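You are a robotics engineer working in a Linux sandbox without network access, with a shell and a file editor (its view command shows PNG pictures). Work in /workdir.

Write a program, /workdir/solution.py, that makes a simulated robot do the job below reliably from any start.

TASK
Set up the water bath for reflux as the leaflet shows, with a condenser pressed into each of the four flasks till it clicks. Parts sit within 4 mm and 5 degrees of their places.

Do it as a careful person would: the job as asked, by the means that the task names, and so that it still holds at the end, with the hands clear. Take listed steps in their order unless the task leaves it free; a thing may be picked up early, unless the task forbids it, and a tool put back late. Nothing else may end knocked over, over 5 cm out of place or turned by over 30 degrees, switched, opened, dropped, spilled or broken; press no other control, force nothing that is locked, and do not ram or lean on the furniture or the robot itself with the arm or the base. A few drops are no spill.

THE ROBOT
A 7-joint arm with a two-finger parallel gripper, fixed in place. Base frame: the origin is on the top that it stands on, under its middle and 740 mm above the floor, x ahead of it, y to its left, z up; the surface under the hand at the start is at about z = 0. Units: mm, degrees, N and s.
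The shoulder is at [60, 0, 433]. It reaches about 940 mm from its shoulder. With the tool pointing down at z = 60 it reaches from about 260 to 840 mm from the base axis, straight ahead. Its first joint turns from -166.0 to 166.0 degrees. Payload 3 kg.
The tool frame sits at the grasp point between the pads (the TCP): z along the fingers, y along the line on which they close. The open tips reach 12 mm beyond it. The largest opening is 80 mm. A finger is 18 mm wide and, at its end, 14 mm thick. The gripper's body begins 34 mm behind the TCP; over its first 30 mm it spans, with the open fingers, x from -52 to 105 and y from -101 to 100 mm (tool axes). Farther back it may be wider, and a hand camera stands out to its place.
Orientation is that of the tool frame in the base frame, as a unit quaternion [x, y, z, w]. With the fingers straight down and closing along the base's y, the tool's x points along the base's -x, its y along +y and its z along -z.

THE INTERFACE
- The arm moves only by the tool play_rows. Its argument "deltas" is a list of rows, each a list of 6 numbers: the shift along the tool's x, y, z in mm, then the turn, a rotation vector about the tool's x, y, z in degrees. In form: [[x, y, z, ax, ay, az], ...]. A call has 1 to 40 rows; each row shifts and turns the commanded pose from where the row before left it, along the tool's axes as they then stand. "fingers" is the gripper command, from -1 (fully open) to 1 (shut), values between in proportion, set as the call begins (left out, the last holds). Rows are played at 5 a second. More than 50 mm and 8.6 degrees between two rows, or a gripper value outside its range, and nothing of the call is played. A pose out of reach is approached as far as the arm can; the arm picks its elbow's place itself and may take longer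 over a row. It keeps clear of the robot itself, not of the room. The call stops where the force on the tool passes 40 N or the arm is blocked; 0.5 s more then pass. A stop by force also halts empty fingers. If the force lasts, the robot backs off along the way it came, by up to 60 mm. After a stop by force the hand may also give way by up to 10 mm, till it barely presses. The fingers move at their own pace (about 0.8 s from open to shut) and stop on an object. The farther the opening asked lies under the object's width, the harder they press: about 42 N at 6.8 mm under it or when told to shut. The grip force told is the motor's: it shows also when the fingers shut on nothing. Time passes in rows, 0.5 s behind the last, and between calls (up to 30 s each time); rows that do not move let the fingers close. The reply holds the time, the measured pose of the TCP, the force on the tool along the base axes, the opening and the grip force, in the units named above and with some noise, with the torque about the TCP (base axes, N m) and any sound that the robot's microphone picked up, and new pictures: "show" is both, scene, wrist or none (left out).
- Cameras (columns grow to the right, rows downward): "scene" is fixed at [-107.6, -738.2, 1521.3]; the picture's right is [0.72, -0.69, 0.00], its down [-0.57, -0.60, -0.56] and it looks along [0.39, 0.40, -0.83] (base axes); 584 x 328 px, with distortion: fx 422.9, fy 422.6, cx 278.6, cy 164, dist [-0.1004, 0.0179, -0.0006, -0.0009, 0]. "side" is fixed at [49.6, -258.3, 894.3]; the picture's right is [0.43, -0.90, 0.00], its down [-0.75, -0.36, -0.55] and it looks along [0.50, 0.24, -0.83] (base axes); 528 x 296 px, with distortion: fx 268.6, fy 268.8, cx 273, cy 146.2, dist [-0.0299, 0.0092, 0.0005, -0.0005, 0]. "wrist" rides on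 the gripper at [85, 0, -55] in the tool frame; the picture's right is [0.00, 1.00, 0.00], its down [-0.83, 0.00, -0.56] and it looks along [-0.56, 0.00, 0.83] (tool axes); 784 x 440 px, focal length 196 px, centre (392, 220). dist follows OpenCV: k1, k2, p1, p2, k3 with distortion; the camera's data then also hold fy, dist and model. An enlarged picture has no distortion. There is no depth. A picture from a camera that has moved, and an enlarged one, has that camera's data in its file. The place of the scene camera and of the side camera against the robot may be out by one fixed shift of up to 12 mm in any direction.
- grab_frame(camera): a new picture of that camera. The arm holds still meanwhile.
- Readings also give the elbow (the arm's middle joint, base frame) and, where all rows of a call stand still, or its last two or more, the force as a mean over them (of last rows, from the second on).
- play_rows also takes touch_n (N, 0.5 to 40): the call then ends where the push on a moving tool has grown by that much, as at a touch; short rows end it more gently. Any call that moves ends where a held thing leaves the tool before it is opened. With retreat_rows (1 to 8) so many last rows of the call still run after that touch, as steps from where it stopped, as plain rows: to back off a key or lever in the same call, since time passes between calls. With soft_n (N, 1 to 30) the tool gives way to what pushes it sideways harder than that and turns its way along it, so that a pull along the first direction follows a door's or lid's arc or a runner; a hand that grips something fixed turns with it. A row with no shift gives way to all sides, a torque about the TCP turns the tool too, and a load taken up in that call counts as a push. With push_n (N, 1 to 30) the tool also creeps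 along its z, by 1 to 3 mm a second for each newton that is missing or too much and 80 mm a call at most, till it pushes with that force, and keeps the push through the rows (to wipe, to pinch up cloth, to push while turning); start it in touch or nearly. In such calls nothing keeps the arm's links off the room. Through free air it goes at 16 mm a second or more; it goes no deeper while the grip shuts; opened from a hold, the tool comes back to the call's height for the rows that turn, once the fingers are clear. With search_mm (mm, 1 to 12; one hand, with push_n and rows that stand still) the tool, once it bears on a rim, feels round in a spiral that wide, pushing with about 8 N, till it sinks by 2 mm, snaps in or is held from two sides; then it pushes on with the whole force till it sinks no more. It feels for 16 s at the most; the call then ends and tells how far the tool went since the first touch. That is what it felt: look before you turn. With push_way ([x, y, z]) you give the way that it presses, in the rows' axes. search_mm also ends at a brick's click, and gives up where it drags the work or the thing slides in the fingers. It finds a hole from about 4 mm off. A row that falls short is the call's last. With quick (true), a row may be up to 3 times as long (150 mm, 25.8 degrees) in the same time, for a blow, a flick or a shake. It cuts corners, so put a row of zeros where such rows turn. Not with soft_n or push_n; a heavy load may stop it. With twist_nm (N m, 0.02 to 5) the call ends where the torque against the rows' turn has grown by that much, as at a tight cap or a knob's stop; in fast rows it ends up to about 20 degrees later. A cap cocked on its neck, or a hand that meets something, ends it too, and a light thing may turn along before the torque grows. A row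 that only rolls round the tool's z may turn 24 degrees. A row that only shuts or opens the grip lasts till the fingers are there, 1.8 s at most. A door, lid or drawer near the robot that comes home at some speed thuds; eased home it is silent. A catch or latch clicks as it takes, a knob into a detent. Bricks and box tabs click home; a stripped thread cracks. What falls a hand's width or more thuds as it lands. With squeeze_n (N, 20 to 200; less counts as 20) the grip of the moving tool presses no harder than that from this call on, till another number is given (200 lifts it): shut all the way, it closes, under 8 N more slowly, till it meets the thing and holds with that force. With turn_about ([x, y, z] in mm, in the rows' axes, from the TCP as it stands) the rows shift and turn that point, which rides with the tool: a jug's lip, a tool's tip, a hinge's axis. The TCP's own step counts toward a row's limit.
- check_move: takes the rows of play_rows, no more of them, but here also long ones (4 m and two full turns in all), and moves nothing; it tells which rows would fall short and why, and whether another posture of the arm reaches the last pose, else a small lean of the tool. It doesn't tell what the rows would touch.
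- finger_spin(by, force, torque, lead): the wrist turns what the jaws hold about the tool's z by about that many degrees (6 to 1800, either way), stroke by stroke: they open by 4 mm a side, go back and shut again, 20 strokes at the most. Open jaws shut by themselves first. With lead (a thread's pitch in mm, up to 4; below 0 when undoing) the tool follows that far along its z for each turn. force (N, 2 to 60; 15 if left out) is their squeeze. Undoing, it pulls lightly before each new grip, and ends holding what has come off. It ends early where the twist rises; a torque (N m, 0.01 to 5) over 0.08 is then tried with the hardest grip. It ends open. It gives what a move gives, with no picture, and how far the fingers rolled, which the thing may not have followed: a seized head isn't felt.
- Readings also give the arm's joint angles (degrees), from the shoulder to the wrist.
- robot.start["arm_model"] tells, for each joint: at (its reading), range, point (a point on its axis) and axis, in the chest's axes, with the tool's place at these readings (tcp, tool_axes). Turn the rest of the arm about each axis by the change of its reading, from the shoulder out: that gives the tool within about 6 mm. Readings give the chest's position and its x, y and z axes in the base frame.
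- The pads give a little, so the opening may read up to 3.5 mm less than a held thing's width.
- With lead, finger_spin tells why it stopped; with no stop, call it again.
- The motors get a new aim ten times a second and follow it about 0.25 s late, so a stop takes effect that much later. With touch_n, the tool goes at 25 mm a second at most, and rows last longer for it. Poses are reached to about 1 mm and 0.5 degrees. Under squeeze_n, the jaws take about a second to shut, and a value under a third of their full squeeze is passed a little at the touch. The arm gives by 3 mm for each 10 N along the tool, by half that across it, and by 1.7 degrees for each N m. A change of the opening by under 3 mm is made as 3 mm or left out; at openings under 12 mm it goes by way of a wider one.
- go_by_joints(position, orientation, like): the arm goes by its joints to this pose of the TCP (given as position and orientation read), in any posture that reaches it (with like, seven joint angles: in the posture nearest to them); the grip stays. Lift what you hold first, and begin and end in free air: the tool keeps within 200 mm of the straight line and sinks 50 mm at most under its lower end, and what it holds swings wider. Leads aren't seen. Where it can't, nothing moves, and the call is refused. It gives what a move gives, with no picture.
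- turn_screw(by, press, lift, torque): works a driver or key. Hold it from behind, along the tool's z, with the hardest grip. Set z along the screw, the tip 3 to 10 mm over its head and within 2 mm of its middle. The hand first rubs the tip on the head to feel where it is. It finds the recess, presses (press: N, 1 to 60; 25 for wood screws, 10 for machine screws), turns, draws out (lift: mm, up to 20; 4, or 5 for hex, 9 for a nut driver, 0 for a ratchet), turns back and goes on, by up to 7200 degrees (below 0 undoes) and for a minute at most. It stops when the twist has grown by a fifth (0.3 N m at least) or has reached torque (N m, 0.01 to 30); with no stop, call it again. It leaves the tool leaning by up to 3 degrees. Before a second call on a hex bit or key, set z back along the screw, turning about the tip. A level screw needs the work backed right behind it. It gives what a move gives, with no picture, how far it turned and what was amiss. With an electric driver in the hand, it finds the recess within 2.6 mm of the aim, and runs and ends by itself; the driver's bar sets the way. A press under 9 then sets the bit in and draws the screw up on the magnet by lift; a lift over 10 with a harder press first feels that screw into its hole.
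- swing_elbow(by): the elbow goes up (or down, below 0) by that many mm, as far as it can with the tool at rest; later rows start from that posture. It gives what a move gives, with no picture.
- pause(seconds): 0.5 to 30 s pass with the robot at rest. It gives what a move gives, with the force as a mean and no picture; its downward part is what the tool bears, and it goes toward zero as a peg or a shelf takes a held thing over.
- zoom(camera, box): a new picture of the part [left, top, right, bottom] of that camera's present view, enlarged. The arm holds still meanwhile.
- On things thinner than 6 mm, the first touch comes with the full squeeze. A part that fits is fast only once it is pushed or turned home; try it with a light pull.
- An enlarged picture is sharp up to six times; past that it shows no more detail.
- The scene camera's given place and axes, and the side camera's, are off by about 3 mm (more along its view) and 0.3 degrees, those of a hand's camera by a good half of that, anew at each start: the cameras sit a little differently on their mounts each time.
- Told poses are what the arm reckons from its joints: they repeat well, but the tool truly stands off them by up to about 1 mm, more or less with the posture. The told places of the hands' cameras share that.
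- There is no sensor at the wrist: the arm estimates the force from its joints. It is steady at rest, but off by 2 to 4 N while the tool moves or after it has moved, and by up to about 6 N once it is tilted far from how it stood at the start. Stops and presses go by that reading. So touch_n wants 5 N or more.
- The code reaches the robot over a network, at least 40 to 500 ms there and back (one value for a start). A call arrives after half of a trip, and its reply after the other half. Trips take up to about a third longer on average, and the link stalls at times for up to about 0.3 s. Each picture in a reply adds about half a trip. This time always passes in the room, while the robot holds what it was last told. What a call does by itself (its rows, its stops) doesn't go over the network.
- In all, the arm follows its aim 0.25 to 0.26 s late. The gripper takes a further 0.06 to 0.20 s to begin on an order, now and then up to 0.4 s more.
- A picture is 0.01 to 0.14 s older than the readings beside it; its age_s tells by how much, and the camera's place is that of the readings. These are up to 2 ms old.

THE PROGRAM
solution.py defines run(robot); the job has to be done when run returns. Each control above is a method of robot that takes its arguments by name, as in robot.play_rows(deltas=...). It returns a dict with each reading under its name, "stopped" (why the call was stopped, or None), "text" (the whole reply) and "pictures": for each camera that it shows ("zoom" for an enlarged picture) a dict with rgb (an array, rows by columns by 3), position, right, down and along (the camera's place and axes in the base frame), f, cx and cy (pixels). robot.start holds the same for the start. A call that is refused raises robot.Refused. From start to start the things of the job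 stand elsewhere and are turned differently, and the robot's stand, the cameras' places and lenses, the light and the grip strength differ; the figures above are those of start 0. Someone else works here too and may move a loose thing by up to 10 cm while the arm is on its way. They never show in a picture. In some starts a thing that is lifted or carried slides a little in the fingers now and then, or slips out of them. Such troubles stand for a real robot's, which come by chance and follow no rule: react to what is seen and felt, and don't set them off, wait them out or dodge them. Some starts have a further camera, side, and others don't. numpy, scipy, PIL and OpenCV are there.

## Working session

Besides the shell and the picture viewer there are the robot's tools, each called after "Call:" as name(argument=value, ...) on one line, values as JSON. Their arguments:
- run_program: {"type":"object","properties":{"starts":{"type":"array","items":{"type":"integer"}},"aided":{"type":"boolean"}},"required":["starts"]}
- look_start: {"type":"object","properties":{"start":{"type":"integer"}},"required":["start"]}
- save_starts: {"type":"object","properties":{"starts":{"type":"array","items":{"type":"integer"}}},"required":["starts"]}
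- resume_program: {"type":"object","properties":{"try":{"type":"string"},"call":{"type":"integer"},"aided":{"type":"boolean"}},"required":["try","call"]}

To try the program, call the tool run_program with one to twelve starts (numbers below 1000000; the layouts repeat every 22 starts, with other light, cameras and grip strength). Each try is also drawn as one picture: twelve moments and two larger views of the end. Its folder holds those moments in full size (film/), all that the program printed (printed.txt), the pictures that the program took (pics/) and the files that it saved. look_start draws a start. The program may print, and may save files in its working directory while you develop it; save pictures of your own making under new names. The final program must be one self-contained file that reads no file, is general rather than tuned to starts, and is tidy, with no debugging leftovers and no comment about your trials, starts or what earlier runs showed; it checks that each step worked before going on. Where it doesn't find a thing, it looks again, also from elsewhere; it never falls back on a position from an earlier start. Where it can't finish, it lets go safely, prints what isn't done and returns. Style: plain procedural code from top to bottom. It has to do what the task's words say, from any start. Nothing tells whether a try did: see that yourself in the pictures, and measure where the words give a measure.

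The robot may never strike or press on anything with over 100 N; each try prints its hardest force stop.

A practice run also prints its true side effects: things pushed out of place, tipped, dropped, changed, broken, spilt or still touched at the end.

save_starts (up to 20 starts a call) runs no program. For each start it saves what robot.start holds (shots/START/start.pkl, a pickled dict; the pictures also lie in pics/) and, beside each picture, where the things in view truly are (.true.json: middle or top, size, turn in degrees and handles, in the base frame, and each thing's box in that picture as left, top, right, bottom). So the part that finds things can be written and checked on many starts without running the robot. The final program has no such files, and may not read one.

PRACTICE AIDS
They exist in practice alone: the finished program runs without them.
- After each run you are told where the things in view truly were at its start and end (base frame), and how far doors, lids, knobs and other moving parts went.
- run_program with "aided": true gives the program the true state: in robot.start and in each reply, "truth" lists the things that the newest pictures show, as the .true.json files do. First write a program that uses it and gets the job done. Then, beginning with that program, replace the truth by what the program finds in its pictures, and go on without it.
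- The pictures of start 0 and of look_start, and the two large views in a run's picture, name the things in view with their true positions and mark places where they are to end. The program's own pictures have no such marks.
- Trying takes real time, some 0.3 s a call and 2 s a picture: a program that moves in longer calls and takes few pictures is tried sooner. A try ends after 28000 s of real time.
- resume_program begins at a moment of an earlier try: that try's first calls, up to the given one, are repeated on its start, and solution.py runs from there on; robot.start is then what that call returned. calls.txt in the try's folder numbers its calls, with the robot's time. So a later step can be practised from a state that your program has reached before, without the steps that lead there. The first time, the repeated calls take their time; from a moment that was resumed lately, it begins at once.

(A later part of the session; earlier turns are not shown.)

```bash
cd /workdir && cat dev/p3_arm.py dev/p3b_plan.py
```

```text
# ---------------------------------------------------------------- the arm and what is in its way

SHOULDER = np.array([60.0, 0.0, 433.0])
LINKS = [(0, 333, 0), (0, 0, -90), (0, 316, 90), (82.5, 0, 90), (-82.5, 384, -90), (0, 0, 90), (88, 0, 90)]
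FLANGE = 207.0                               # from the last joint to the tool's origin
JOINT_SIGN = np.array([1, 1, 1, -1, 1, -1, 1])
JOINT_ZERO = np.array([0, 0, 0, 0, 0, 180, 45])
JOINT_LOW = np.array([-160, -62, -80, 31, -110, -29, -204])        # the ranges that are used
JOINT_HIGH = np.array([160, 97, 80, 171, 110, 170, 114])
# Balls round the forearm and the wrist: the link, the middle in its frame, the radius.
ARM_BALLS = np.array([
    (3, 0, 0, 30, 62), (3, -82, 90, 0, 60), (4, 0, 0, -220, 62), (4, 0, 55, -170, 46), (4, 0, 80, -110, 34),
    (4, 0, 88, -55, 36), (4, 0, 0, 0, 57), (4, 0, 40, 0, 54), (4, 0, 80, 0, 53), (5, 44, 10, 0, 52),
    (5, 88, 0, 0, 50), (5, 88, 35, 0, 50), (6, 0, 0, 75, 47), (6, 40, 40, 82, 32), (6, 58, 58, 82, 28)], float)
# The bench and the robot's stand, in the form of SOLIDS: plate, pedestal, foot, column and pole.
STAND = [(0, 0, 2000, 2000, -50, 0), (-25, 38, 177, 170, 68, 100), (0, 0, 112, None, 0, 68),
         (5, 0, 105, 98, 100, 240), (60, 0, 76, None, 100, 500), (-150, 150, 35, None, 100, 1500)]


def link_frames(joints):
    """The frames of the seven links and of the tool, for an array of postures."""
    angles = joints * JOINT_SIGN + JOINT_ZERO
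    frames = [level_frame(60, 0, 100)]
    for i, (a, d, twist) in enumerate(LINKS):
        fixed = frame([a, 0, 0], turn(0, twist)) @ level_frame(0, 0, d)
        frames.append(frames[-1] @ fixed @ frame(np.zeros((len(joints), 3)), turn(2, angles[:, i])))
    return np.stack(frames[1:] + [frames[-1] @ level_frame(0, 0, FLANGE, 135)], 1)


def solve_joints(joints, tools, rounds):
    """Moves each posture, as little as may be, till the tool is at its frame. Tells which got
    there with a steady wrist: one that is both straight and twisted may flip over."""
    joints = np.clip(joints, JOINT_LOW, JOINT_HIGH).astype(float)
    for left in range(rounds, -1, -1):
        frames = link_frames(joints)
        tool = frames[:, 7]
        twist = Rotation.from_matrix(tools[:, :3, :3] @ np.swapaxes(tool[:, :3, :3], 1, 2)).as_rotvec()
        error = np.c_[tools[:, :3, 3] - tool[:, :3, 3], 200 * twist]
        there = np.linalg.norm(error, axis=1) < 0.7
        if not left or there.all():
            return joints, there & ((np.abs(joints[:, 5]) > 15) | (np.abs(joints[:, 4]) < 25))
        axes = frames[:, :7, :3, 2] * JOINT_SIGN[:, None]
        slopes = np.concatenate([np.cross(axes, tool[:, None, :3, 3] - frames[:, :7, :3, 3]), 200 * axes], -1)
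        for _ in range(2):
            pull = np.linalg.solve(np.swapaxes(slopes, 1, 2) @ slopes + 40 * np.eye(6), error[..., None])
            step = np.degrees(slopes @ pull)[..., 0]
            slopes = slopes * ~(((joints >= JOINT_HIGH) & (step > 0)) | ((joints <= JOINT_LOW) & (step < 0)))[..., None]
        step *= np.minimum(1, 20 / (np.abs(step).max(1, keepdims=True) + 1e-9))
        joints = np.clip(joints + step, JOINT_LOW, JOINT_HIGH)


def bearing(points):
    """The direction of points from the shoulder."""
    return np.degrees(np.arctan2(points[..., 1], points[..., 0] - SHOULDER[0]))


def radius_of(points):
    """The level distance of points from the shoulder."""
    return np.hypot(points[..., 0] - SHOULDER[0], points[..., 1])


def yaws_at(point, step):
    """The yaws that the wrist can take at a point."""
    return bearing(np.asarray(point, float)) + np.arange(-105, 196, step)


def postures(poses, swing=0.0):
    """Postures with the elbow up, swung to one side by about `swing`; and which poses they reach."""
    seeds = np.zeros((len(poses), 7))
    far = np.clip((radius_of(poses) - 300) / 550, 0, 1)
    seeds[:, 0] = bearing(poses) - 0.6 * swing * (1 - far)
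    seeds[:, 1] = 5 + 55 * far
    seeds[:, 2] = swing
    seeds[:, 3] = 145 - 75 * far
    seeds[:, 4] = -swing * far
    seeds[:, 5] = 35
    seeds[:, 6] = bearing(poses) - poses[:, 3]
    return solve_joints(seeds, tool_frame(poses), 30)


def strain(joints):
    """A cost for postures that are twisted or near the ends of the joints."""
    room = np.minimum(joints - JOINT_LOW, JOINT_HIGH - joints)
    cramped = np.maximum(1 - room / [15, 12, 15, 18, 30, 15, 20], 0)
    return 14 * (cramped ** 2).sum(1) + 0.06 * np.abs(joints[:, [2, 4]]).sum(1)


def block_points(x, y, z, pitch=9.0):
    """Points on the faces of a block, given by its ranges."""
    ticks = [np.linspace(a, b, int(np.ceil(abs(b - a) / pitch)) + 1) for a, b in (x, y, z)]
    points = np.stack(np.meshgrid(*ticks), -1).reshape(-1, 3)
    return points[np.isclose(points[..., None], np.array([x, y, z], float)).any((1, 2))]


def hand_points(gap):
    """Points on the hand, in the tool's frame: body, side box, camera with its bracket, fingers."""
    body = block_points((-1, 1), (-102, 102), (-34, -100))
    body = np.vstack([body, block_points((-0.5, 0.5), (-102, 102), (-34, -34))])
    body[:, 0] *= np.interp(-body[:, 2], [34, 100], [20, 32])
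    camera = carry_points(CAMERA_IN_TOOL, block_points((-14, 14), (-14, 14), (-25, 0)))
    blocks = [body, block_points((-53, -31), (-16, 16), (-43, -80)), camera,
              block_points((30, 75), (-7, 7), (-70, -92), 14)]
    for s in (-1, 1):
        blocks.append(block_points((-9, 9), (s * gap / 2, s * (gap / 2 + 14)), (12, -8)))
        blocks.append(block_points((-10, 10), (s * (gap / 2 + 6), s * (gap / 2 + 26)), (-17, -34)))
    return np.vstack(blocks)


def part_points(kind):
    """Points on a part, in its own frame."""
    points = []
    for x, y, a, b, foot, top in SOLIDS[kind]:
        if b is None:
            heights = np.linspace(foot, top, int((top - foot) / 15) + 2)
            points += [heading(np.arange(0, 360, 30.0)) * a + [x, y, z] for z in heights]
        else:
            points.append(block_points((x - a, x + a), (y - b, y + b), (foot, top), 12.0))
    return np.vstack(points)


def solids_of(things, stand=True):
    """The solids of some things, as (frame, solid)."""
    solids = [(np.eye(4), solid) for solid in STAND] if stand else []
    return solids + [(thing["place"], solid) for thing in things for solid in SOLIDS[thing["kind"]]]


def clearance(points, solids, radii=0.0, enough=40.0):
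    """For each set of points or balls (sets x points x 3), its least distance to the solids."""
    flat = points.reshape(-1, 3)
    radii = np.broadcast_to(radii, points.shape[:2]).ravel()
    least = np.full(len(flat), enough)
    low = flat[:, 2] - radii
    for place, (x, y, a, b, foot, top) in solids:
        middle = place[:3, 3] + place[:3, :3] @ [x, y, (foot + top) / 2]
        size = np.hypot(a, b or 0) + (top - foot) / 2 * abs(1 - place[2, 2] ** 2) ** 0.5 + enough + radii.max()
        near = np.flatnonzero(low < middle[2] + (top - foot) / 2 + a * abs(1 - place[2, 2] ** 2) ** 0.5 + enough)
        near = near[(np.abs(flat[near, :2] - middle[:2]) < size).all(1)]
        local = np.abs((flat[near] - middle) @ place[:3, :3])
        if b is None:
            out = np.c_[np.hypot(local[:, 0], local[:, 1]) - a, local[:, 2] - (top - foot) / 2]
        else:
            out = local - [a, b, (top - foot) / 2]
        distance = np.linalg.norm(np.maximum(out, 0), axis=1) + np.minimum(out.max(1), 0)
        least[near] = np.minimum(least[near], distance - radii[near])
    return least.reshape(points.shape[:2]).min(1)


def hand_clearance(poses, gap, solids):
    return clearance(carry_points(tool_frame(poses), hand_points(gap)), solids)


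def arm_clearance(joints, solids):
    frames = link_frames(joints)[:, ARM_BALLS[:, 0].astype(int)]
    middles = (frames[..., :3, :3] @ ARM_BALLS[:, 1:4, None])[..., 0] + frames[..., :3, 3]
    return clearance(middles, solids, ARM_BALLS[:, 4])


def along(waypoints, step, turn_step):
    """Poses along straight legs between waypoints, without the first."""
    poses = []
    for a, b in zip(waypoints, waypoints[1:]):
        a, b = np.asarray(a, float), np.asarray(b, float)
        n = int(max(np.linalg.norm(b[:3] - a[:3]) / step, np.linalg.norm(b[3:] - a[3:]) / turn_step)) + 1
        poses.append(np.linspace(a, b, n + 1)[1:])
    return np.vstack(poses)


def follow(joints, waypoints):
    """The postures that the arm takes along a way, or None where it cannot follow."""
    taken = [np.asarray(joints, float)]
    for pose in along(waypoints, 25, 10):
        solved, there = solve_joints(taken[-1][None], tool_frame(pose[None]), 8)
        if not there[0] or np.abs(solved[0] - taken[-1]).max() > 35:
            return None
        taken.append(solved[0])
    return np.array(taken)


def raised(pose, by):
    return np.asarray(pose, float) + [0, 0, by, 0, 0]


def at_height(pose, z):
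    return np.r_[pose[:2], z, pose[3:]]


# ---------------------------------------------------------------- planning a part's way

HIGH = 385.0                                 # the fingers clear everything from this height on
PAD = 3.0                                    # the pads' middle lies this far beyond the tool's origin
STANDOFF = 60.0                              # a part is looked at from this far over its grip
FIRST_LIFT = 1.5                             # a part is lifted this far before it is eased aside
# For each kind: its width where it is held, the jaws' opening round it, the heights at which it
# can be held (the best first), the lift that frees it, how far it may lean in the hand, and the
# height over its goal at which it is looked at in the hand.
HOLD = {"rack": dict(width=16, gap=44, heights=(60, 66), free=10, lean=4, hover=104),
        "flask": dict(width=28, gap=54, heights=(89, 93, 97), free=10, lean=12, hover=104),
        "cover": dict(width=20, gap=44, heights=(26, 30), free=10, lean=4, hover=62),
        "ring": dict(width=44, gap=62, heights=(20, 22), free=10, lean=12, hover=120),
        "thermometer": dict(width=7, gap=26, heights=(156, 162, 169, 176), free=62, lean=12, hover=75),
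        "condenser": dict(width=18, gap=38, heights=(153, 158, 164), free=36, lean=12, hover=75),
        "neck": dict(width=28, gap=42, heights=(87, 95), free=10, lean=90, hover=50),
        "belly": dict(width=60, gap=78, heights=(20, 10), free=10, lean=90, hover=50)}


def grip_poses(place, grips):
    """The hand's poses on a part. A grip is (yaw, tilt, the height of the pads on the
    part, how far they stop short of its axis)."""
    yaws, tilts, heights, short = np.asarray(grips, float).T
    poses = np.c_[place[:3, 3] - (short * np.sign(tilts))[:, None] * heading(yaws), yaws, tilts]
    poses[:, :3] += heights[:, None] * place[:3, 2] - PAD * tool_frame(poses)[:, :3, 2]
    return poses


def rate(kind, place, grips, solids):
    """The costs of grips on a part at a place, endless where they cannot be had, and their postures."""
    poses, gap = grip_poses(place, grips), HOLD[kind]["gap"]
    cost, best, room = np.full(len(poses), np.inf), np.zeros((len(poses), 7)), np.full(len(poses), np.nan)
    cramp = 0.4 * np.maximum(350 - radius_of(tool_frame(poses)[:, :3] @ [0, 0, -FLANGE, 1]), 0)
    for swing in (0, 35, -35):
        left = np.flatnonzero(~(room < -1.5))
        if not len(left):
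            break
        joints, there = postures(poses[left], swing)
        left, joints = left[there], joints[there]
        new = left[np.isnan(room[left])]
        if len(new):
            own = hand_clearance(poses[new], gap, [(place, solid) for solid in SOLIDS[kind]])
            room[new] = np.where(own > 0.8, hand_clearance(poses[new], gap, solids), -np.inf)
        if len(left):
            least = np.minimum(room[left], arm_clearance(joints, solids) - 3)
            price = strain(joints) + cramp[left] + 0.02 * np.abs(poses[left, 4]) * np.maximum(25 - joints[:, 5], 0)
            price = np.where(least >= -1.5, price + 160 / np.maximum(least + 3, 1), np.inf)
            better = price < cost[left]
            cost[left[better]], best[left[better]] = price[better], joints[better]
    return cost, best


def room_at(poses, points, solids):
    """The clearance of points that ride with the tool, for each pose."""
    return clearance(carry_points(tool_frame(poses), points), solids)


def passable(joints, way, points, solids, margin):
    """Whether the arm can follow a way with room to spare."""
    if room_at(along(way, 12, 5), points, solids).min() < margin:
        return False
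    taken = follow(joints, way)
    if taken is None:
        return False
    room = arm_clearance(taken, solids)
    return room.min() > min(margin, room[0] - 2)


def climb(pose, joints, points, solids):
    """Ever higher ways from a pose, each with its last posture: straight up, or aside where that is barred."""
    around = [np.array((x, y, 0)) for x in (-1, 0, 1) for y in (-1, 0, 1) if x or y]
    steps = around + [2 * step + (0, 0, 2) for step in around + [np.zeros(3, int)]]
    spin = turn(2, bearing(pose))
    room = min(room_at(pose[None], points, solids)[0], arm_clearance(joints[None], solids)[0])
    queue, seen, top = [(0.0, [pose], joints, np.zeros(3, int), room)], set(), -np.inf
    for _ in range(120):
        if not queue or top > 500:
            return
        queue.sort(key=lambda entry: -entry[0])
        cost, way, joints, cell, room = queue.pop()
        if way[-1][2] > top:
            top = way[-1][2]
            yield way, joints
        new = np.array([step for step in steps if tuple(cell + step) not in seen])
        if not len(new):
            continue
        seen.update(tuple(cell + step) for step in new)
        poses = way[-1] + np.c_[10 * new @ spin.T, np.zeros((len(new), 2))]
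        solved, there = solve_joints(np.tile(joints, (len(new), 1)), tool_frame(poses), 8)
        rooms = np.min([room_at(poses, points, solids), room_at((poses + way[-1]) / 2, points, solids),
                        arm_clearance(solved, solids)], 0)
        for i in np.flatnonzero(there & (rooms > min(7, room - 1.5)) & (np.abs(solved - joints).max(1) < 20)):
            straight = len(way) > 1 and np.allclose(np.cross(way[-1][:3] - way[-2][:3], poses[i, :3] - way[-1][:3]), 0)
            queue.append((cost + 0.5 * np.hypot(*new[i, :2]) - new[i, 2] + 4 / max(rooms[i], 4),
                          way[:len(way) - straight] + [poses[i]], solved[i], cell + new[i], max(room, rooms[i])))


def way_in(kind, pose, joints, solids):
    """The open hand's way from on high down to over a grip, the posture that it starts from,
    and the one that it reaches the grip with."""
    points, over = hand_points(HOLD[kind]["gap"]), raised(pose, STANDOFF)
    margin = min(8, room_at(pose[None], points, solids)[0] - 1.5, arm_clearance(joints[None], solids)[0] - 4)
    if passable(joints, [pose, over], points, solids, margin):
        for way, top in climb(over, follow(joints, [pose, over])[-1], points, solids):
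            if way[-1][2] >= HIGH:
                taken = follow(top, way[::-1] + [pose])
                if taken is not None and arm_clearance(taken, solids).min() > margin:
                    return way[::-1], top, taken[-1]
                break
    return None, None, None


def ease(part, solids):
    """The shift along the bench that gets a part out from under or against what stands beside it."""
    points = carry_points(part["place"], part_points(part["kind"]))
    if points[:, 2].min() > 3:
        return np.zeros(3)
    shifts = np.vstack([np.zeros(3)] + [far * heading(np.arange(0, 360, 22.5)) for far in (5, 10, 15)])
    room = clearance(points + shifts[:, None], solids[1:], enough=7.0)
    return shifts[np.argmax(room - 0.3 * np.linalg.norm(shifts, axis=1))]


def way_across(part, start, end, joints, solids):
    """The lowest way on which a part gets from its place to over the hand's pose `end`."""
    kind = part["kind"]
    held = carry_points(np.linalg.inv(tool_frame(start)) @ part["place"], part_points(kind))
    points = np.vstack([hand_points(HOLD[kind]["width"]), held])
    eased = raised(start, FIRST_LIFT) + np.r_[ease(part, solids), 0, 0]
    clear, over = raised(eased, HOLD[kind]["free"]), raised(end, HOLD[kind]["hover"])
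    taken = follow(joints, [start, eased, clear])
    for way, top in climb(clear, taken[-1], points, solids) if taken is not None else ():
        cross = [at_height(over, max(way[-1][2], over[2])), over]
        if (passable(top, way[-1:] + cross[:1], points, solids, 24)
                and room_at(along(cross, 12, 5), points, solids).min() > 5):
            return [raised(start, FIRST_LIFT), eased] + way + cross
    return None


def pairings(part, goal, tilt, solids):
    """The grips of one tilt that serve both at a part's place and at a goal, as (cost, grip at
    the place, grip at the goal, posture at the place)."""
    kind, place = part["kind"], part["place"]
    heights = HOLD[kind]["heights"]
    yaws = yaws_at(place[:3, 3], 15 if tilt < 15 else 6)
    shorts = (0, 5) if tilt > 15 else 0
    grips = np.stack(np.meshgrid(yaws, sorted({tilt, -tilt}), heights, shorts, indexing="ij"), -1).reshape(-1, 4)
    take, joints = rate(kind, place, grips, solids)
    take += 0.5 * tilt + 0.3 * (grips[:, 1] < -15) * tilt + 6 * np.searchsorted(heights, grips[:, 2]) + grips[:, 3]
    if kind in ROUND:
        swivel = wrap(bearing(goal[:3, 3]) - bearing(place[:3, 3]))
        turning = 0.03 * np.abs(yaws[:, None] - yaws)
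    else:
        swivel = wrap(yaw_of(goal) - yaw_of(place), 180 if kind == "rack" else 360)
        turning = np.where(np.eye(len(yaws)), 0, np.inf)
    ends = grips + [swivel, 0, 0, 0]
    put = np.full(len(ends), np.inf)
    needed = np.tile(np.isfinite(take).reshape(len(yaws), -1).any(0), len(yaws))
    if needed.any():
        put[needed] = rate(kind, goal, ends[needed], solids)[0]
    total = put.reshape(1, len(yaws), -1) + turning[..., None]
    cost = take + total.min(1).ravel()
    end_yaws = (yaws + swivel)[total.argmin(1).ravel()]
    return [(cost[i], grips[i], np.r_[end_yaws[i], grips[i, 1:]], joints[i]) for i in np.flatnonzero(np.isfinite(cost))]


def plan_for(part, grip, joints, goal, end_grip, solids):
    """The whole way of hand and part for a grip and its posture, or None where there is none."""
    start, end = grip_poses(part["place"], [grip])[0], grip_poses(goal, [end_grip])[0]
    down, top, joints = way_in(part["kind"], start, joints, solids)
    across = down and way_across(part, start, end, joints, solids)
    return across and {"grip": grip, "down": down, "joints": top, "start": start, "across": across, "goal": goal}


def plans(things, part, goal):
    """Ways to take a part to a goal, the best first."""
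    solids = solids_of([thing for thing in things if thing is not part])
    options = []
    for tilt in (0, 7, 14, 19, 23, 27, 30, 33, 37, 41, 46, 51, 56, np.inf):
        options.sort(key=lambda option: -option[0])
        for _ in range(3 if tilt < np.inf else 25):
            if not options or options[-1][0] > 0.5 * tilt + 32:
                break
            _, grip, end_grip, joints = options.pop()
            plan = plan_for(part, grip, joints, goal, end_grip, solids)
            if plan:
                yield plan
        if tilt < np.inf:
            options += pairings(part, goal, tilt, solids)


def fallen_grips(kind, place):
    """The grips across a flask on its side. With the first half, the camera looks towards its mouth."""
    middle = bearing(place[:3, 3]) + 45
    yaws = middle + wrap(yaw_of(place) + np.array([90, 270]) - middle)
    choices = np.meshgrid(yaws, np.arange(-56, 57, 7), HOLD[kind]["heights"], 0, indexing="ij")
    return np.stack(choices, -1).reshape(-1, 4)


def has_room(place, solids):
    """Whether a flask can be set down at a place on the bench."""
    return clearance(carry_points(place, part_points("flask"))[None], solids[1:])[0] > 10


def standing_ends(spots, solids):
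    """For each grip on a fallen flask's neck, the best way to stand it on one of some spots, as
    (cost, goal, grip at the goal)."""
    grips = fallen_grips("neck", np.eye(4))
    grips[:, 1] += np.repeat([TOPPLE, -TOPPLE], len(grips) // 2)
    ends = [(np.inf, None, None)] * len(grips)
    for spot in spots:
        yaws = yaws_at(spot, 20)
        for i in np.flatnonzero(np.abs(grips[:, 1]) < 85) if has_room(frame(spot), solids) else ():
            choices = np.c_[yaws, np.tile(grips[i, 1:], (len(yaws), 1))]
            cost = rate("neck", frame(spot), choices, solids)[0] + 0.5 * abs(grips[i, 1])
            best = cost.argmin()
            if cost[best] < ends[i][0]:
                ends[i] = cost[best], level_frame(*spot, yaws[best] + 90), choices[best]
    return ends


def lying_goals(spots, standing, solids):
    """Where a flask could lie so that it can be stood up from there, as (cost, goal), the best first."""
    goals = []
    for spot in spots:
        for yaw in range(0, 360, 30):
            goal = lying(level_frame(*spot, yaw) @ level_frame(0, -44, 0))
            if has_room(goal, solids):
                cost = rate("neck", goal, fallen_grips("neck", goal), solids)[0] + [end[0] for end in standing]
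                goals.append((cost.min(), goal))
    return sorted((goal for goal in goals if np.isfinite(goal[0])), key=lambda goal: goal[0])


def righting_plans(things, flask, spots):
    """Ways to stand a fallen flask on one of some spots; after them, ways to lay it where that can be done."""
    kind, solids = flask["kind"], solids_of(things)
    grips = fallen_grips(kind, flask["place"])
    take, joints = rate(kind, flask["place"], grips, solids)
    if not np.isfinite(take).any():
        return
    standing = standing_ends(spots, solids)

    def cheapest(ends, count):
        cost = take + [end[0] for end in ends]
        return (plan_for(flask, grips[i], joints[i], *ends[i][1:], solids)
                for i in np.argsort(cost)[:count] if np.isfinite(cost[i]))

    if kind == "neck":
        yield from filter(None, cheapest(standing, 6))
    for _, goal in lying_goals(spots, standing, solids)[:8]:
        end_grips = fallen_grips(kind, goal)
        put = rate(kind, goal, end_grips, solids)[0] + 0.2 * np.abs(grips[:, 1])
        yield from filter(None, cheapest([(cost, goal, grip) for cost, grip in zip(put, end_grips)], 3))
```

```bash
cd /workdir && cat dev/p4_move.py dev/p5_stock.py
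```

```text
# ---------------------------------------------------------------- moving and looking


class Trouble(Exception):
    """A step has not worked."""


class OutOfReach(Trouble):
    """The hand cannot get to a part."""


def call(job, control, **arguments):
    """Uses one of the robot's controls."""
    try:
        return getattr(job["robot"], control)(**arguments)
    except job["robot"].Refused as why:
        raise Trouble(f"{control} was refused: {why}")


def heed(job, reply):
    """Takes note of a reply's readings."""
    job["reply"] = reply
    job["tool"] = frame(reply["position"], Rotation.from_quat(reply["orientation"]).as_matrix())
    job["joints"] = np.array(reply["joint angles"], float)
    job["clicks"] += any(word in str(reply.get("heard")) for word in ("snap", "click"))
    return reply


def true_pose(job):
    """The pose that the hand is at, with its yaw counted as the wrist has turned."""
    tool = job["tool"]
    yaw = np.degrees(np.arctan2(-tool[0, 1], tool[1, 1]))
    near = job["pose"][3] if "pose" in job else bearing(tool[:3, 3]) - job["joints"][6]
    return np.r_[tool[:3, 3], near + wrap(yaw - near), np.degrees(np.arctan2(tool[:3, 2] @ heading(yaw), -tool[2, 2]))]


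def rows_along(start, poses):
    """The rows that take the tool from the frame `start` through some poses."""
    frames = [start] + list(tool_frame(poses))
    steps = [np.linalg.inv(a) @ b for a, b in zip(frames, frames[1:])]
    return [np.r_[s[:3, 3], Rotation.from_matrix(s[:3, :3]).as_rotvec(degrees=True)].tolist() for s in steps]


def travel(job, waypoints, speed=200.0, **options):
    """Moves the hand through waypoints. Returns why it was stopped, or None."""
    poses = along([job["pose"]] + list(waypoints), speed / 5, min(7.5, speed / 16))
    for first in range(0, len(poses), 40):
        batch = poses[first:first + 40]
        reply = heed(job, call(job, "play_rows", deltas=rows_along(job["aim"], batch), **options))
        job["pose"], job["aim"] = batch[-1], tool_frame(batch[-1])
        if reply["stopped"] or np.linalg.norm(job["tool"][:3, 3] - batch[-1, :3]) > 12:
            job["pose"], job["aim"] = true_pose(job), job["tool"]
            return reply["stopped"] or "the arm fell short"
    return None


def glide(job, waypoints, speed=200.0, **options):
    """Moves the hand through free air and lets it come to rest."""
    stopped = travel(job, list(waypoints) + [waypoints[-1]], speed, **options)
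    if stopped:
        raise Trouble(stopped)


def set_jaws(job, gap):
    """A jolt can halt the fingers, so the order is repeated till it has run through."""
    for _ in range(3):
        if not travel(job, [job["pose"]], fingers=1 - gap / 40):
            return


def in_reach(job, waypoints):
    rows = rows_along(job["aim"], along([job["pose"]] + list(waypoints), 70, 20))
    return "every row is in reach" in call(job, "check_move", deltas=rows[:40])["text"]


def swing_to(job, pose, joints):
    """Goes from one high pose to another by the joints."""
    tool = tool_frame(pose)
    reply = heed(job, call(job, "go_by_joints", position=tool[:3, 3].tolist(), like=np.asarray(joints).tolist(),
                           orientation=Rotation.from_matrix(tool[:3, :3]).as_quat().tolist()))
    job["pose"], job["aim"] = np.array(pose, float), tool
    if reply["stopped"]:
        job["pose"], job["aim"] = true_pose(job), job["tool"]
        raise Trouble(reply["stopped"])


def snap(job, points=None):
    """A picture from the wrist camera: the whole view, or enlarged as far as shows the points."""
    if points is None:
        raw = call(job, "grab_frame", camera="wrist")["pictures"]["wrist"]
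    else:
        lens = job["lens"]
        pixels = project(dict(lens, camera=job["tool"] @ CAMERA_IN_TOOL @ job["mount"]), np.asarray(points, float))[0]
        whole = np.array(lens["hidden"].shape[::-1], float)
        low, high = np.clip(pixels.min(0) - 4, 0, whole), np.clip(pixels.max(0) + 4, 0, whole)
        half = whole / 2 * np.clip(((high - low) / whole).max(), 1 / 6, 0.95)
        middle = np.clip((low + high) / 2, half, whole - half)
        raw = call(job, "zoom", camera="wrist", box=np.r_[middle - half, middle + half].tolist())["pictures"]["zoom"]
    picture = develop(raw, job["white"], job["mount"], job["bloom"])
    hide_hand(picture, job["reply"]["finger_gap"])
    return picture


def patch(point, half):
    return box_corners(-half, half, -half, half, 0, 0) + point


def view(job, target, slant, yaw=None, height=HIGH):
    """Takes the camera to where it sees a point `slant` degrees from the vertical, looking
    towards `yaw` if that is given and can be done."""
    choices = np.meshgrid(yaws_at(target, 15), [0, -12, -24, 12], slant + np.array([0, 10, 20, -12]))
    yaws, tilts, slants = (choice.ravel() for choice in choices)
    poses = np.c_[np.zeros((len(yaws), 2)), np.full(len(yaws), height), yaws, tilts]
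    eyes = (tool_frame(poses) @ CAMERA_IN_TOOL)[:, :3, 3]
    back = (eyes[:, 2] - target[2]) * np.tan(np.radians(slants))
    poses[:, :2] = (target - back[:, None] * heading(yaws) - eyes)[:, :2]
    joints, there = postures(poses)
    cost = strain(joints) + np.abs(tilts) * 0.2 + np.abs(slants - slant) * 0.5
    cost += np.maximum(np.abs(slants - tilts - 22) - 14, 0)
    cost += np.abs(joints - job["joints"]).max(1) * 0.04 if yaw is None else np.abs(wrap(yaws - yaw)) * 0.5
    there &= hand_clearance(poses, 80, solids_of([])) > 20
    for i in np.flatnonzero(there)[np.argsort(cost[there])][:4]:
        try:
            swing_to(job, poses[i], joints[i])
            return heed(job, call(job, "pause", seconds=0.5))
        except Trouble:
            continue
    raise Trouble("no place to look from is in reach")


# ---------------------------------------------------------------- knowing where things are

LOOSE = {"holder": 1, "rack": 1, "cover": 1, "flask": 4, "ring": 4}       # what stands on the bench
# Points of the bench to look at, in the bath's frame.
BENCH = [(-260, 0, 0), (290, -40, 0), (0, -190, 0), (260, -200, 0), (260, 120, 0),
         (-240, -170, 0), (-240, 130, 0), (430, -60, 0), (-400, 0, 0)]


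def new_thing(kind, place, **more):
    """A thing on the bench. It later gets its `home` in the bath and its `hold` in the tool's frame."""
    return {"kind": kind, "place": place, "done": False, "failures": 0, **more}


def things_of(job, kind, done=None):
    return [thing for thing in job["things"] if thing["kind"] == kind and done in (None, thing["done"])]


def apart(a, b):
    """The level distance between two frames."""
    return np.linalg.norm(a[:2, 3] - b[:2, 3])


def behind_others(job, picture, part):
    """The picture, with all other things as what may hide a part."""
    others = [thing for thing in job["things"] if thing["kind"] != "leaflet" and thing is not part]
    return dict(picture, solids=solids_of(others))


def find_bath(job):
    """Finds the bath, and from it how the wrist camera sits on its mount."""
    ahead = bearing(job["pose"])
    for side in (0, 45, -45, 90, -90, 135, -135):
        middle = SHOULDER * [1, 1, 0] + 520 * heading(ahead + side)
        try:
            view(job, middle, 15, ahead + side, 480)
            found = detect(snap(job), "bath", middle, 400)
            if found:
                return study_bath(job, found[0][1])
        except Trouble:
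            continue
    raise Trouble("the bath was not found")


def study_bath(job, bath):
    """Measures the bath from all four sides. Its frame has the blue label at -y."""
    top = bath[:3, 3] + [0, 0, RIM]
    pictures = []
    for side in (0, 90, 180, 270):
        view(job, top, 30, yaw_of(bath) + side)
        pictures.append(snap(job, patch(top, 130)))
        if side in (0, 180):
            high = job["pose"]
            glide(job, [np.r_[top[:2], 270, high[3], -10]])
            pictures.append(snap(job, patch(top, 130)))
            glide(job, [high])
    mount, bloom, bath, agree = calibrate(pictures, bath)
    blue = label_side(pictures, bath)
    note(job, "bath", place=bath, agree=agree, blue=blue, mount=mount[:3, 3], bloom=bloom)
    if agree < 0.5 or abs(blue) < 0.02:
        raise Trouble("this is not the bath")
    job["mount"], job["bloom"] = mount, bloom
    job["bath"] = bath @ level_frame(0, 0, 0, 180 * (blue < 0))
    job["things"] += [new_thing(kind, job["bath"], done=True) for kind in ("bath", "leaflet")]


def follow_holder(job, holder):
    """Puts what stands in the holder at its slots."""
    if not things_of(job, "condenser"):
        job["things"] += [new_thing(kind, None, slot=level_frame(x, 0, foot)) for kind, x, foot in SLOTS]
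    for thing in job["things"]:
        if "slot" in thing:
            thing["place"] = holder["place"] @ thing["slot"]


def in_bath(job, place):
    return apart(place, job["bath"]) < 125


def is_vacant(job, kind, place):
    """Whether a part could stand at a place on the bench."""
    footprint = carry_points(place, part_points(kind) * [0.8, 0.8, 0] + [0, 0, 3])
    solids = solids_of([thing for thing in job["things"] if thing["kind"] != "leaflet"], stand=False)
    return clearance(footprint[None], solids)[0] > 0 and not in_bath(job, place)


def take_stock(job, picture, centre, half):
    """Brings the list of things that wait on the bench up to date with a picture."""
    for thing in list(job["things"]):
        if thing["kind"] in LOOSE and not thing["done"] and np.abs(thing["place"][:2, 3] - centre[:2]).max() < half:
            place, score, shown = refine(behind_others(job, picture, thing), thing["kind"], thing["place"], 5)
            if shown > 0.6 and score > 0.85 * SEARCH[thing["kind"]][4]:
                thing["place"] = place
            elif shown > 0.8:
                job["things"] = [other for other in job["things"] if other is not thing]
    for kind, count in LOOSE.items():
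        for score, place in detect(picture, kind, centre, half) if len(things_of(job, kind, True)) < count else ():
            if (len(things_of(job, kind)) < count or score > 0.8) and is_vacant(job, kind, place):
                job["things"].append(new_thing(kind, place))
    for holder in things_of(job, "holder")[-1:]:
        follow_holder(job, holder)
    note(job, "stock", centre=centre, half=half)


def look_at(job, point, slant=24):
    """Looks at the bench round a point and takes stock there."""
    view(job, point, slant)
    take_stock(job, snap(job, patch(point, 220)), point, 240)


def look_round(job, slant=24):
    """Looks at the bench on all sides of the bath till every part is accounted for."""
    for point in carry_points(job["bath"], BENCH):
        if all(len(things_of(job, kind)) >= count for kind, count in LOOSE.items()):
            return
        try:
            look_at(job, point, slant)
        except Trouble:
            continue
```

```bash
cd /workdir && cat dev/p6_job.py
```

```text
# ---------------------------------------------------------------- moving one part

# For each kind: the height of its foot in the bath, the height over that at which it enters its
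# seat, how far the hand sways it there, and how far from its height and from upright it may end.
SEATING = {"rack": dict(foot=26, entry=78, sway=1.5, rise=3, lean=1.5),
           "flask": dict(foot=30, entry=8, sway=0, rise=2.5, lean=3.5),
           "cover": dict(foot=99, entry=5, sway=1.5, rise=1.5, lean=1),
           "ring": dict(foot=103.5, entry=4.5, sway=0, rise=2, lean=3.5),
           "thermometer": dict(foot=57, entry=52, sway=0, rise=18, lean=4.5),
           "condenser": dict(foot=114, entry=26, sway=0, rise=6, lean=3.5)}
MOUTH = 140.0                                # height of a flask's lip in the bath


def close_up(job, part):
    """An enlarged picture of a part."""
    return behind_others(job, snap(job, carry_points(part["place"], part_points(part["kind"]))), part)


def approach(job, part, choices):
    """Brings the open hand over a part by the first plan that the arm can follow, and looks at the
    part from there. Returns the plan."""
    kind = part["kind"]
    for plan in choices:
        note(job, "plan", grip=plan["grip"], want=plan["joints"])
        try:
            swing_to(job, plan["down"][0], plan["joints"])
        except Trouble:
            note(job, "refused", text=str(sys.exc_info()[1]))
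            continue
        if in_reach(job, plan["down"][1:] + [plan["start"]] + plan["across"]):
            break
    else:
        raise OutOfReach("it is out of reach")
    glide(job, plan["down"][1:], fingers=1 - HOLD[kind]["gap"] / 40)
    place, score, _ = locate(close_up(job, part), kind, part["place"])
    note(job, "hover", part, place=place, score=score)
    if score < 0.4 or apart(place, part["place"]) > 7:
        raise Trouble("it is not where it was")
    if kind not in ROUND:
        plan["grip"] = plan["grip"] + [wrap(yaw_of(place) - yaw_of(part["place"])), 0, 0, 0]
    part["place"] = place
    return plan


def is_held(job, part):
    return -5 < job["reply"]["finger_gap"] - HOLD[part["kind"]]["width"] < 4


def take(job, part, plan):
    """Grips a part. Returns its way to over its place in the bath."""
    pose = grip_poses(part["place"], [plan["grip"]])[0]
    glide(job, [raised(pose, STANDOFF), raised(pose, 35)], 100)
    pose[:3] += job["aim"][:3, 3] - job["tool"][:3, 3]
    if travel(job, [pose, pose], 25, touch_n=8) and job["pose"][2] > pose[2] + 3:
        raise Trouble("the hand has met something")
    part["hold"] = np.linalg.inv(job["tool"]) @ part["place"]
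    part["hold"][1, 3] -= (part["hold"] @ [0, 0, plan["grip"][2], 1])[1]
    part.pop("slot", None)
    set_jaws(job, 0)
    note(job, "grip", part, place=job["tool"] @ part["hold"])
    if not is_held(job, part):
        raise Trouble("the jaws have not closed on it")
    shift = np.r_[pose[:2] - plan["start"][:2], 0, pose[3] - plan["start"][3], 0]
    return [step + shift for step in plan["across"][:-2]] + plan["across"][-2:]


def look_in_hand(job, part):
    """Measures how a part sits in the hand."""
    part["place"] = job["tool"] @ part["hold"]
    jaws = level_frame(*(job["tool"] @ [0, 0, PAD, 1])[:3], job["pose"][3])
    place, score, _ = locate_held(close_up(job, part), part["kind"], part["place"], jaws)
    note(job, "hand", part, place=place, score=score)
    if score > 0.45:
        part["place"], part["hold"] = place, np.linalg.inv(job["tool"]) @ place


def sight(job, thing):
    """Where a part that is already in the bath appears to be from here."""
    slack = [1.5, 1.5, 0, 0, 0, 0 if thing["kind"] in ROUND else 0.5]
    place, score, shown = fit(close_up(job, thing), thing["kind"], thing["place"], slack, 4)
    note(job, "sight", thing, place=place, score=score, shown=shown)
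    return place if score > 0.6 and shown > 0.2 else thing["place"]


def moved_to(place, xy):
    return frame([*xy[:2], place[2, 3]], place[:3, :3])


def gates_of(job, part):
    """The goal of the part in the hand, and what it has to pass on its way down: each gate is
    a frame and the height over it at which the part enters."""
    kind, home = part["kind"], part["home"]
    goal, entry = home, SEATING[kind]["entry"]
    if kind in ROUND:
        base = things_of(job, "rack" if kind == "flask" else "cover", True)[0]
        goal = (sight(job, base) if kind in ("flask", "ring") else base["place"]) @ np.linalg.inv(base["home"]) @ home
    if kind in ("flask", "condenser"):
        goal = moved_to(home, (goal[:, 3] + home[:, 3]) / 2)
    gates = [] if kind == "condenser" else [(goal, entry)]
    if kind in ("ring", "condenser"):
        flask = min(things_of(job, "flask", True), key=lambda flask: apart(flask["home"], home))
        gates.insert(0, (moved_to(home, sight(job, flask)[:, 3]), MOUTH - home[2, 3]))
    return goal, gates


def pose_for(job, part, goal):
    """The pose at which the part in the hand stands at a goal."""
    now, pose = job["tool"] @ part["hold"], job["pose"].copy()
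    pose[4] += np.degrees(np.arcsin((now[:3, 2] - goal[:3, 2]) @ heading(pose[3])))
    if part["kind"] not in ROUND:
        pose[3] += wrap(yaw_of(goal) - yaw_of(now), 180)
    pose[:3] += goal[:3, 3] - (tool_frame(pose) @ np.linalg.inv(job["aim"]) @ now)[:3, 3]
    return pose


def lower(job, part, gates, sway, touch=True):
    """Lowers the part in the hand through its gates, circling by `sway` mm at each, and on till it
    touches if that is asked. Returns how far over the last gate's frame it has stopped."""
    pose = pose_for(job, part, gates[0][0])
    glide(job, [at_height(pose, job["pose"][2]), raised(pose, gates[0][1] + 10)], 60)
    for goal, entry in gates:
        pose = pose_for(job, part, goal)
        note(job, "entry", part, place=job["tool"] @ part["hold"], goal=goal)
        stopped = travel(job, [raised(pose, entry + 3)], 20, touch_n=6)
        if not stopped and sway:
            heights = np.arange(entry + 3, entry - 6, -0.25)
            spiral = [raised(pose, z) + np.r_[sway * heading(45.0 * i), 0, 0] for i, z in enumerate(heights)]
            stopped = travel(job, spiral + [raised(pose, entry - 6)])
            if not stopped and part["kind"] not in ROUND:
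                look_in_hand(job, part)
                stopped = lean_of(part["place"]) > 2
        elif not stopped:
            stopped = travel(job, [raised(pose, entry - 6)], 10, touch_n=6)
        if stopped:
            break
    else:
        stopped = entry > 12 and travel(job, [raised(pose, 6)], 20, touch_n=6)
        if touch and not stopped:
            stopped = travel(job, [raised(pose, -8)], 8, touch_n=6)
    part["place"] = job["tool"] @ part["hold"]
    note(job, "down", part, place=part["place"], goal=goal, text=str(stopped), sway=sway, shoot=True)
    if not is_held(job, part):
        raise Trouble("it has slipped out")
    return part["place"][2, 3] - goal[2, 3]


def centre_flask(job, part, goal, free):
    """Lifts a condenser, with the flask that it has clicked into, to the pose `free` and sets it down at its goal."""
    glide(job, [free, free + np.r_[goal[:2, 3] - part["place"][:2, 3], 0, 0, 0]], 20)
    travel(job, [raised(job["pose"], -8)], 8, touch_n=6)
    part["place"] = goal
    note(job, "set", part, place=job["tool"] @ part["hold"], goal=goal, shoot=True)


def press_home(job, part, goal):
    """Presses a condenser down, step by step and without dragging its flask. Returns whether it has clicked."""
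    start, rest, touched = job["pose"], job["reply"]["contact_force"][2], true_pose(job)
    for _ in range(24):
        if job["clicks"] or job["reply"]["contact_force"][2] - rest > 32:
            break
        drift = (true_pose(job) - touched) * [0.8, 0.8, 0, 0, 0.8]
        stopped = travel(job, [raised(job["pose"] - drift, -1.2)] * 2)
        note(job, "press", part, place=job["tool"] @ part["hold"], goal=goal, clicks=job["clicks"], drift=drift)
        if stopped:
            break
    if job["clicks"]:
        part["clicked"] = True
        centre_flask(job, part, goal, raised(start, true_pose(job)[2] - touched[2] + 2.5))
    return job["clicks"] > 0


def seat(job, part):
    """Brings the part in the hand down into its place."""
    kind, hover = part["kind"], job["pose"][2]
    for attempt in range(5):
        job["clicks"] = 0
        look_in_hand(job, part)
        goal, gates = gates_of(job, part)
        short = lower(job, part, gates, SEATING[kind]["sway"] + 0.7 * attempt + 0.5 * (attempt > 0))
        if short < SEATING[kind]["rise"] + 0.4 * attempt and (kind != "condenser" or press_home(job, part, goal)):
            return
        glide(job, [at_height(job["pose"], hover)], 40)
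    raise Trouble("it does not go into its place")


def sag_of(part, trail, stood):
    """How far the part in the hand has slid down since it was lifted."""
    return max(stood[2, 3] + FIRST_LIFT - (tool_frame(trail[0]) @ part["hold"])[2, 3], 0)


def carry(job, part, way, trail, stood):
    """Frees the part in the hand gently, lifts it, looks at it and takes it across, higher by as
    much as it has slid. Notes each waypoint reached in `trail`."""
    sag = 0
    for i, pose in enumerate(way):
        if i == len(way) - 2:
            look_in_hand(job, part)
            if lean_of(part["place"]) > HOLD[part["kind"]]["lean"]:
                raise Trouble("it hangs askew")
            sag = sag_of(part, trail, stood)
            if sag > 4:
                glide(job, [raised(job["pose"], sag)], 80)
        if not np.allclose(pose, job["pose"]):
            glide(job, [raised(pose, sag * (sag > 4))], 40 if i < 3 else 130)
        trail.append(pose)


def put_back(job, part, trail, stood):
    """Takes the part in the hand back the way it came, or else sets it down where it is."""
    if len(trail) < 2 or not is_held(job, part):
        return
    origin = moved_to(stood, stood[:2, 3] + (trail[1] - trail[0])[:2])
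    try:
        look_in_hand(job, part)
        sag = sag_of(part, trail, stood)
        way = [raised(pose, sag) for pose in trail[:1:-1]]
        glide(job, [at_height(job["pose"], max(job["pose"][2], trail[-1][2] + sag))] + way, 100)
        for sway in (0, 1.5, 2.5):
            look_in_hand(job, part)
            if lower(job, part, [(origin, HOLD[part["kind"]]["free"] - 10)], sway) < 10:
                break
        part["place"] = origin
    except Trouble:
        if is_held(job, part):
            travel(job, [raised(job["pose"], -(job["tool"] @ part["hold"])[2, 3])], 25, touch_n=6)


def let_go(job, part):
    set_jaws(job, HOLD[part["kind"]]["gap"])
    glide(job, [raised(job["pose"], STANDOFF)], 80)


def rise(job):
    """Takes the hand up to where it clears everything, by the joints if the arm cannot follow a line."""
    if job["pose"][2] < HIGH:
        points, solids = hand_points(job["reply"]["finger_gap"]), solids_of(job["things"])
        ways = (way for way, _ in climb(job["pose"], job["joints"], points, solids) if way[-1][2] >= HIGH)
        way = next(ways, [at_height(job["pose"], HIGH)])
        if travel(job, way + way[-1:]):
            ahead = bearing(job["pose"])
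            spot = SHOULDER + np.clip(radius_of(job["pose"]), 400, 700) * heading(ahead)
            pose = np.r_[spot[:2], HIGH + 40, ahead, 0]
            swing_to(job, pose, postures(pose[None])[0][0])


def move_part(job, part):
    """Takes a part to its home and lets go of it there, or where it came from if that fails."""
    plan = approach(job, part, plans(job["things"], part, part["home"]))
    stood, trail = part["place"], []
    try:
        way = take(job, part, plan)
        if "clicked" in part:
            centre_flask(job, part, part["home"], raised(job["pose"], 2.5))
        else:
            carry(job, part, way, trail, stood)
            seat(job, part)
    except Trouble:
        note(job, "TROUBLE", part, text=str(sys.exc_info()[1]), shoot=True, whole=True)
        if "clicked" not in part:
            put_back(job, part, trail, stood)
        raise
    finally:
        let_go(job, part)


def inspect(job, part):
    """Checks that a part that has been let go sits in its place. Looks again from higher up before it doubts."""
    kind, home = part["kind"], part["home"]
    guess = moved_to(home, part["place"][:, 3])
    for look in range(2):
        if look:
            glide(job, [raised(job["pose"], 40)], 80)
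        part["place"] = guess
        place, score, _ = (locate if kind == "thermometer" else locate_leaning)(close_up(job, part), kind, guess)
        note(job, "after", part, place=place, score=score, goal=home)
        if score > 0.45:
            part["place"] = place
            low, upright = place[2, 3] - home[2, 3] < SEATING[kind]["rise"] + 1, lean_of(place) < SEATING[kind]["lean"]
            if low and upright and apart(place, home) < 3.7:
                part["place"] = level_frame(*place[:2, 3], home[2, 3], yaw_of(place))
                return
    raise Trouble("it does not sit in its place")


# ---------------------------------------------------------------- a flask that stands too far out

def free_shift(job, flask, condenser):
    """A shift along the bench, free for hand and flask, after which the flask can be taken."""
    others = [thing for thing in job["things"] if thing is not flask and thing is not condenser]
    foot, solids = flask["place"][:3, 3], solids_of(others)
    for radius in (815, 850):
        for aside in (0, 20, -20, 40, -40, 60, -60):
            shift = (radius - radius_of(foot)) / np.cos(np.radians(aside)) * heading(bearing(foot) + aside)
            room = clearance(part_points("flask") + np.linspace(foot, foot + shift, 12)[:, None], solids[1:])
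            way = [job["pose"], job["pose"] + np.r_[shift, 0, 0]]
            if (room.min() > min(6, room[0] - 0.5) and passable(job["joints"], way, hand_points(20), solids, 6)
                    and next(plans(others, dict(flask, place=frame(foot + shift)), flask["home"]), None)):
                return shift
    raise Trouble("there is no room to draw it into")


def tow(job, condenser, flask):
    """Sets the condenser in the hand into a flask's neck, short of the click, and draws the flask in."""
    hover = job["pose"]
    for sway in (0, 1.2, 1.9, 2.6):
        look_in_hand(job, condenser)
        goal = condenser["home"].copy()
        goal[:2, 3] += (sight(job, flask) - flask["place"])[:2, 3]
        if lower(job, condenser, [(goal, SEATING["condenser"]["entry"])], sway, touch=False) < 12:
            shift = free_shift(job, flask, condenser)
            end = job["pose"] + np.r_[shift, 0, 0]
            glide(job, [end, end - np.r_[3 * shift / np.linalg.norm(shift), 0, 0]], 40)
            note(job, "towed", condenser, shoot=True, whole=True, shift=shift)
            flask["place"] = frame(flask["place"][:3, 3] + shift)
            glide(job, [raised(job["pose"], 30)], 20)
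            note(job, "out", condenser, shoot=True, whole=True)
            glide(job, [at_height(job["pose"], hover[2]), hover], 80)
            return
        glide(job, [at_height(job["pose"], hover[2])], 40)
    raise Trouble("no condenser goes into its neck")


def draw_nearer(job, flask):
    """Fetches a flask with the help of a condenser, whose top the arm still reaches out there."""
    condenser, foot = handiest(job, "condenser"), flask["place"][:3, 3]
    lean = np.clip((radius_of(foot) - 925) / 2.3, 0, 9)
    mouth = frame(foot + [0, 0, 100], turn(2, bearing(foot)) @ turn(1, -lean))
    condenser["home"] = mouth @ level_frame(0, 0, -16)
    condenser["failures"] += 1
    plan = approach(job, condenser, plans(job["things"], condenser, condenser["home"]))
    stood, trail = condenser["place"], []
    try:
        carry(job, condenser, take(job, condenser, plan), trail, stood)
        tow(job, condenser, flask)
    finally:
        put_back(job, condenser, trail, stood)
        let_go(job, condenser)


# ---------------------------------------------------------------- a flask that has fallen over

def fallen_near(job, point, slant):
    """Looks at the bench round a point. Returns the frame of a flask that lies there, or None."""
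    view(job, point, slant)
    picture = snap(job, patch(point, 220))
    take_stock(job, picture, point, 240)
    for place, score, shown in detect_fallen(behind_others(job, picture, None), point, 240):
        note(job, "fallen", place=place, score=score, shown=shown)
        if score > 0.58 and shown > 0.7 and not in_bath(job, place @ level_frame(0, 0, 55)):
            return place
    return None


def find_fallen(job, likely):
    """Searches for a flask on its side, round some likely points first, and then looks straight down on it."""
    for point in [*likely, *carry_points(job["bath"], BENCH)]:
        try:
            place = fallen_near(job, point, 12)
            if place is not None:
                closer = fallen_near(job, (place @ [0, 0, 55, 1])[:3] * [1, 1, 0], 0)
                return place if closer is None else closer
        except Trouble:
            continue
    raise Trouble("none was found")


def shift_fallen(job, place):
    """Takes a fallen flask by its neck, or else by its belly, and sets it down better. Returns its new frame."""
    spots = [(place @ [0, 0, 55, 1])[:3] * [1, 1, 0], *job["spots"]]
    for kind in FALLEN:
        flask = new_thing(kind, place)
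        try:
            plan = approach(job, flask, righting_plans(job["things"], flask, spots))
            break
        except OutOfReach:
            continue
    else:
        raise Trouble("it has fallen over where the hand cannot take it")
    stood, trail = flask["place"], []
    try:
        carry(job, flask, take(job, flask, plan), trail, stood)
        look_in_hand(job, flask)
        lower(job, flask, [(plan["goal"], 6)], 0)
    except Trouble:
        note(job, "TROUBLE", flask, text=str(sys.exc_info()[1]), shoot=True, whole=True)
        put_back(job, flask, trail, stood)
        raise
    finally:
        let_go(job, flask)
    return plan["goal"]


def stand_up(job):
    """Finds a flask that has fallen over and stands it on the bench again."""
    likely = job["spots"][::-1]
    for _ in range(3):
        place = shift_fallen(job, find_fallen(job, likely))
        rise(job)
        if lean_of(place) < 45:
            job["things"].append(new_thing("flask", place))
            return
        likely = [place[:3, 3] * [1, 1, 0]]


# ---------------------------------------------------------------- the job

STEPS = [("rack", 1), ("flask", 4), ("cover", 1), ("ring", 4), ("thermometer", 1), ("condenser", 4)]


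def handiest(job, kind):
    """The waiting part of a kind that has given least trouble and is easiest to reach."""
    parts = things_of(job, kind, False)
    if not parts:
        raise Trouble("none was found")
    return min(parts, key=lambda part: (part["failures"], abs(radius_of(part["place"][:3, 3]) - 520)))


def install(job, kind, home):
    """Takes a waiting part of a kind to its place in the bath."""
    part = why = None
    for attempt in range(7):
        try:
            rise(job)
            if kind == "flask" and isinstance(why, OutOfReach) and radius_of(part["place"][:3, 3]) > 860:
                draw_nearer(job, part)
                rise(job)
            if part is None or not in_bath(job, part["place"]):
                part = None
                look_round(job, 24 + 6 * (attempt % 3))
                if kind == "flask" and not things_of(job, kind, False):
                    stand_up(job)
                look_at(job, handiest(job, kind)["place"][:3, 3] * [1, 1, 0])
                part = handiest(job, kind)
                if not part["failures"]:
                    job["spots"].append(part["place"][:3, 3] * [1, 1, 0])
            part["home"] = home
            move_part(job, part)
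            inspect(job, part)
            part["done"] = True
            return
        except Trouble as trouble:
            note(job, "TROUBLE", text=str(trouble))
            why = trouble
            if part:
                part["failures"] += 1
    raise Trouble(f"a {kind} is not in place: {why}")


def set_up(job):
    """Goes through the leaflet's steps, the farthest seats first."""
    seats = sorted(SEATS, key=lambda seat: -radius_of(carry_points(job["bath"], [(*seat, 0)])[0]))
    for kind, count in STEPS:
        spots = seats if count == 4 else [PORT if kind == "thermometer" else (0, 0)]
        for spot in spots:
            install(job, kind, job["bath"] @ level_frame(*spot, SEATING[kind]["foot"]))


def run(robot):
    first = robot.start["pictures"]["wrist"]
    job = {"robot": robot, "mount": np.eye(4), "bloom": 0.6, "white": white_of(first["rgb"]), "clicks": 0,
           "things": [], "spots": []}
    job["lens"] = develop(first, job["white"])
    heed(job, robot.start)
    job["pose"], job["aim"] = true_pose(job), job["tool"]
    try:
        glide(job, [at_height(job["pose"], HIGH)])
        find_bath(job)
        set_up(job)
    except Trouble as trouble:
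        left = [(kind, count - len(things_of(job, kind, True))) for kind, count in STEPS]
        print(f"Stopped: {trouble}. Not in place:", ", ".join(f"{count} x {kind}" for kind, count in left if count))
    try:
        rise(job)
    except Trouble as trouble:
        print(f"The hand could not be raised clear: {trouble}")
```

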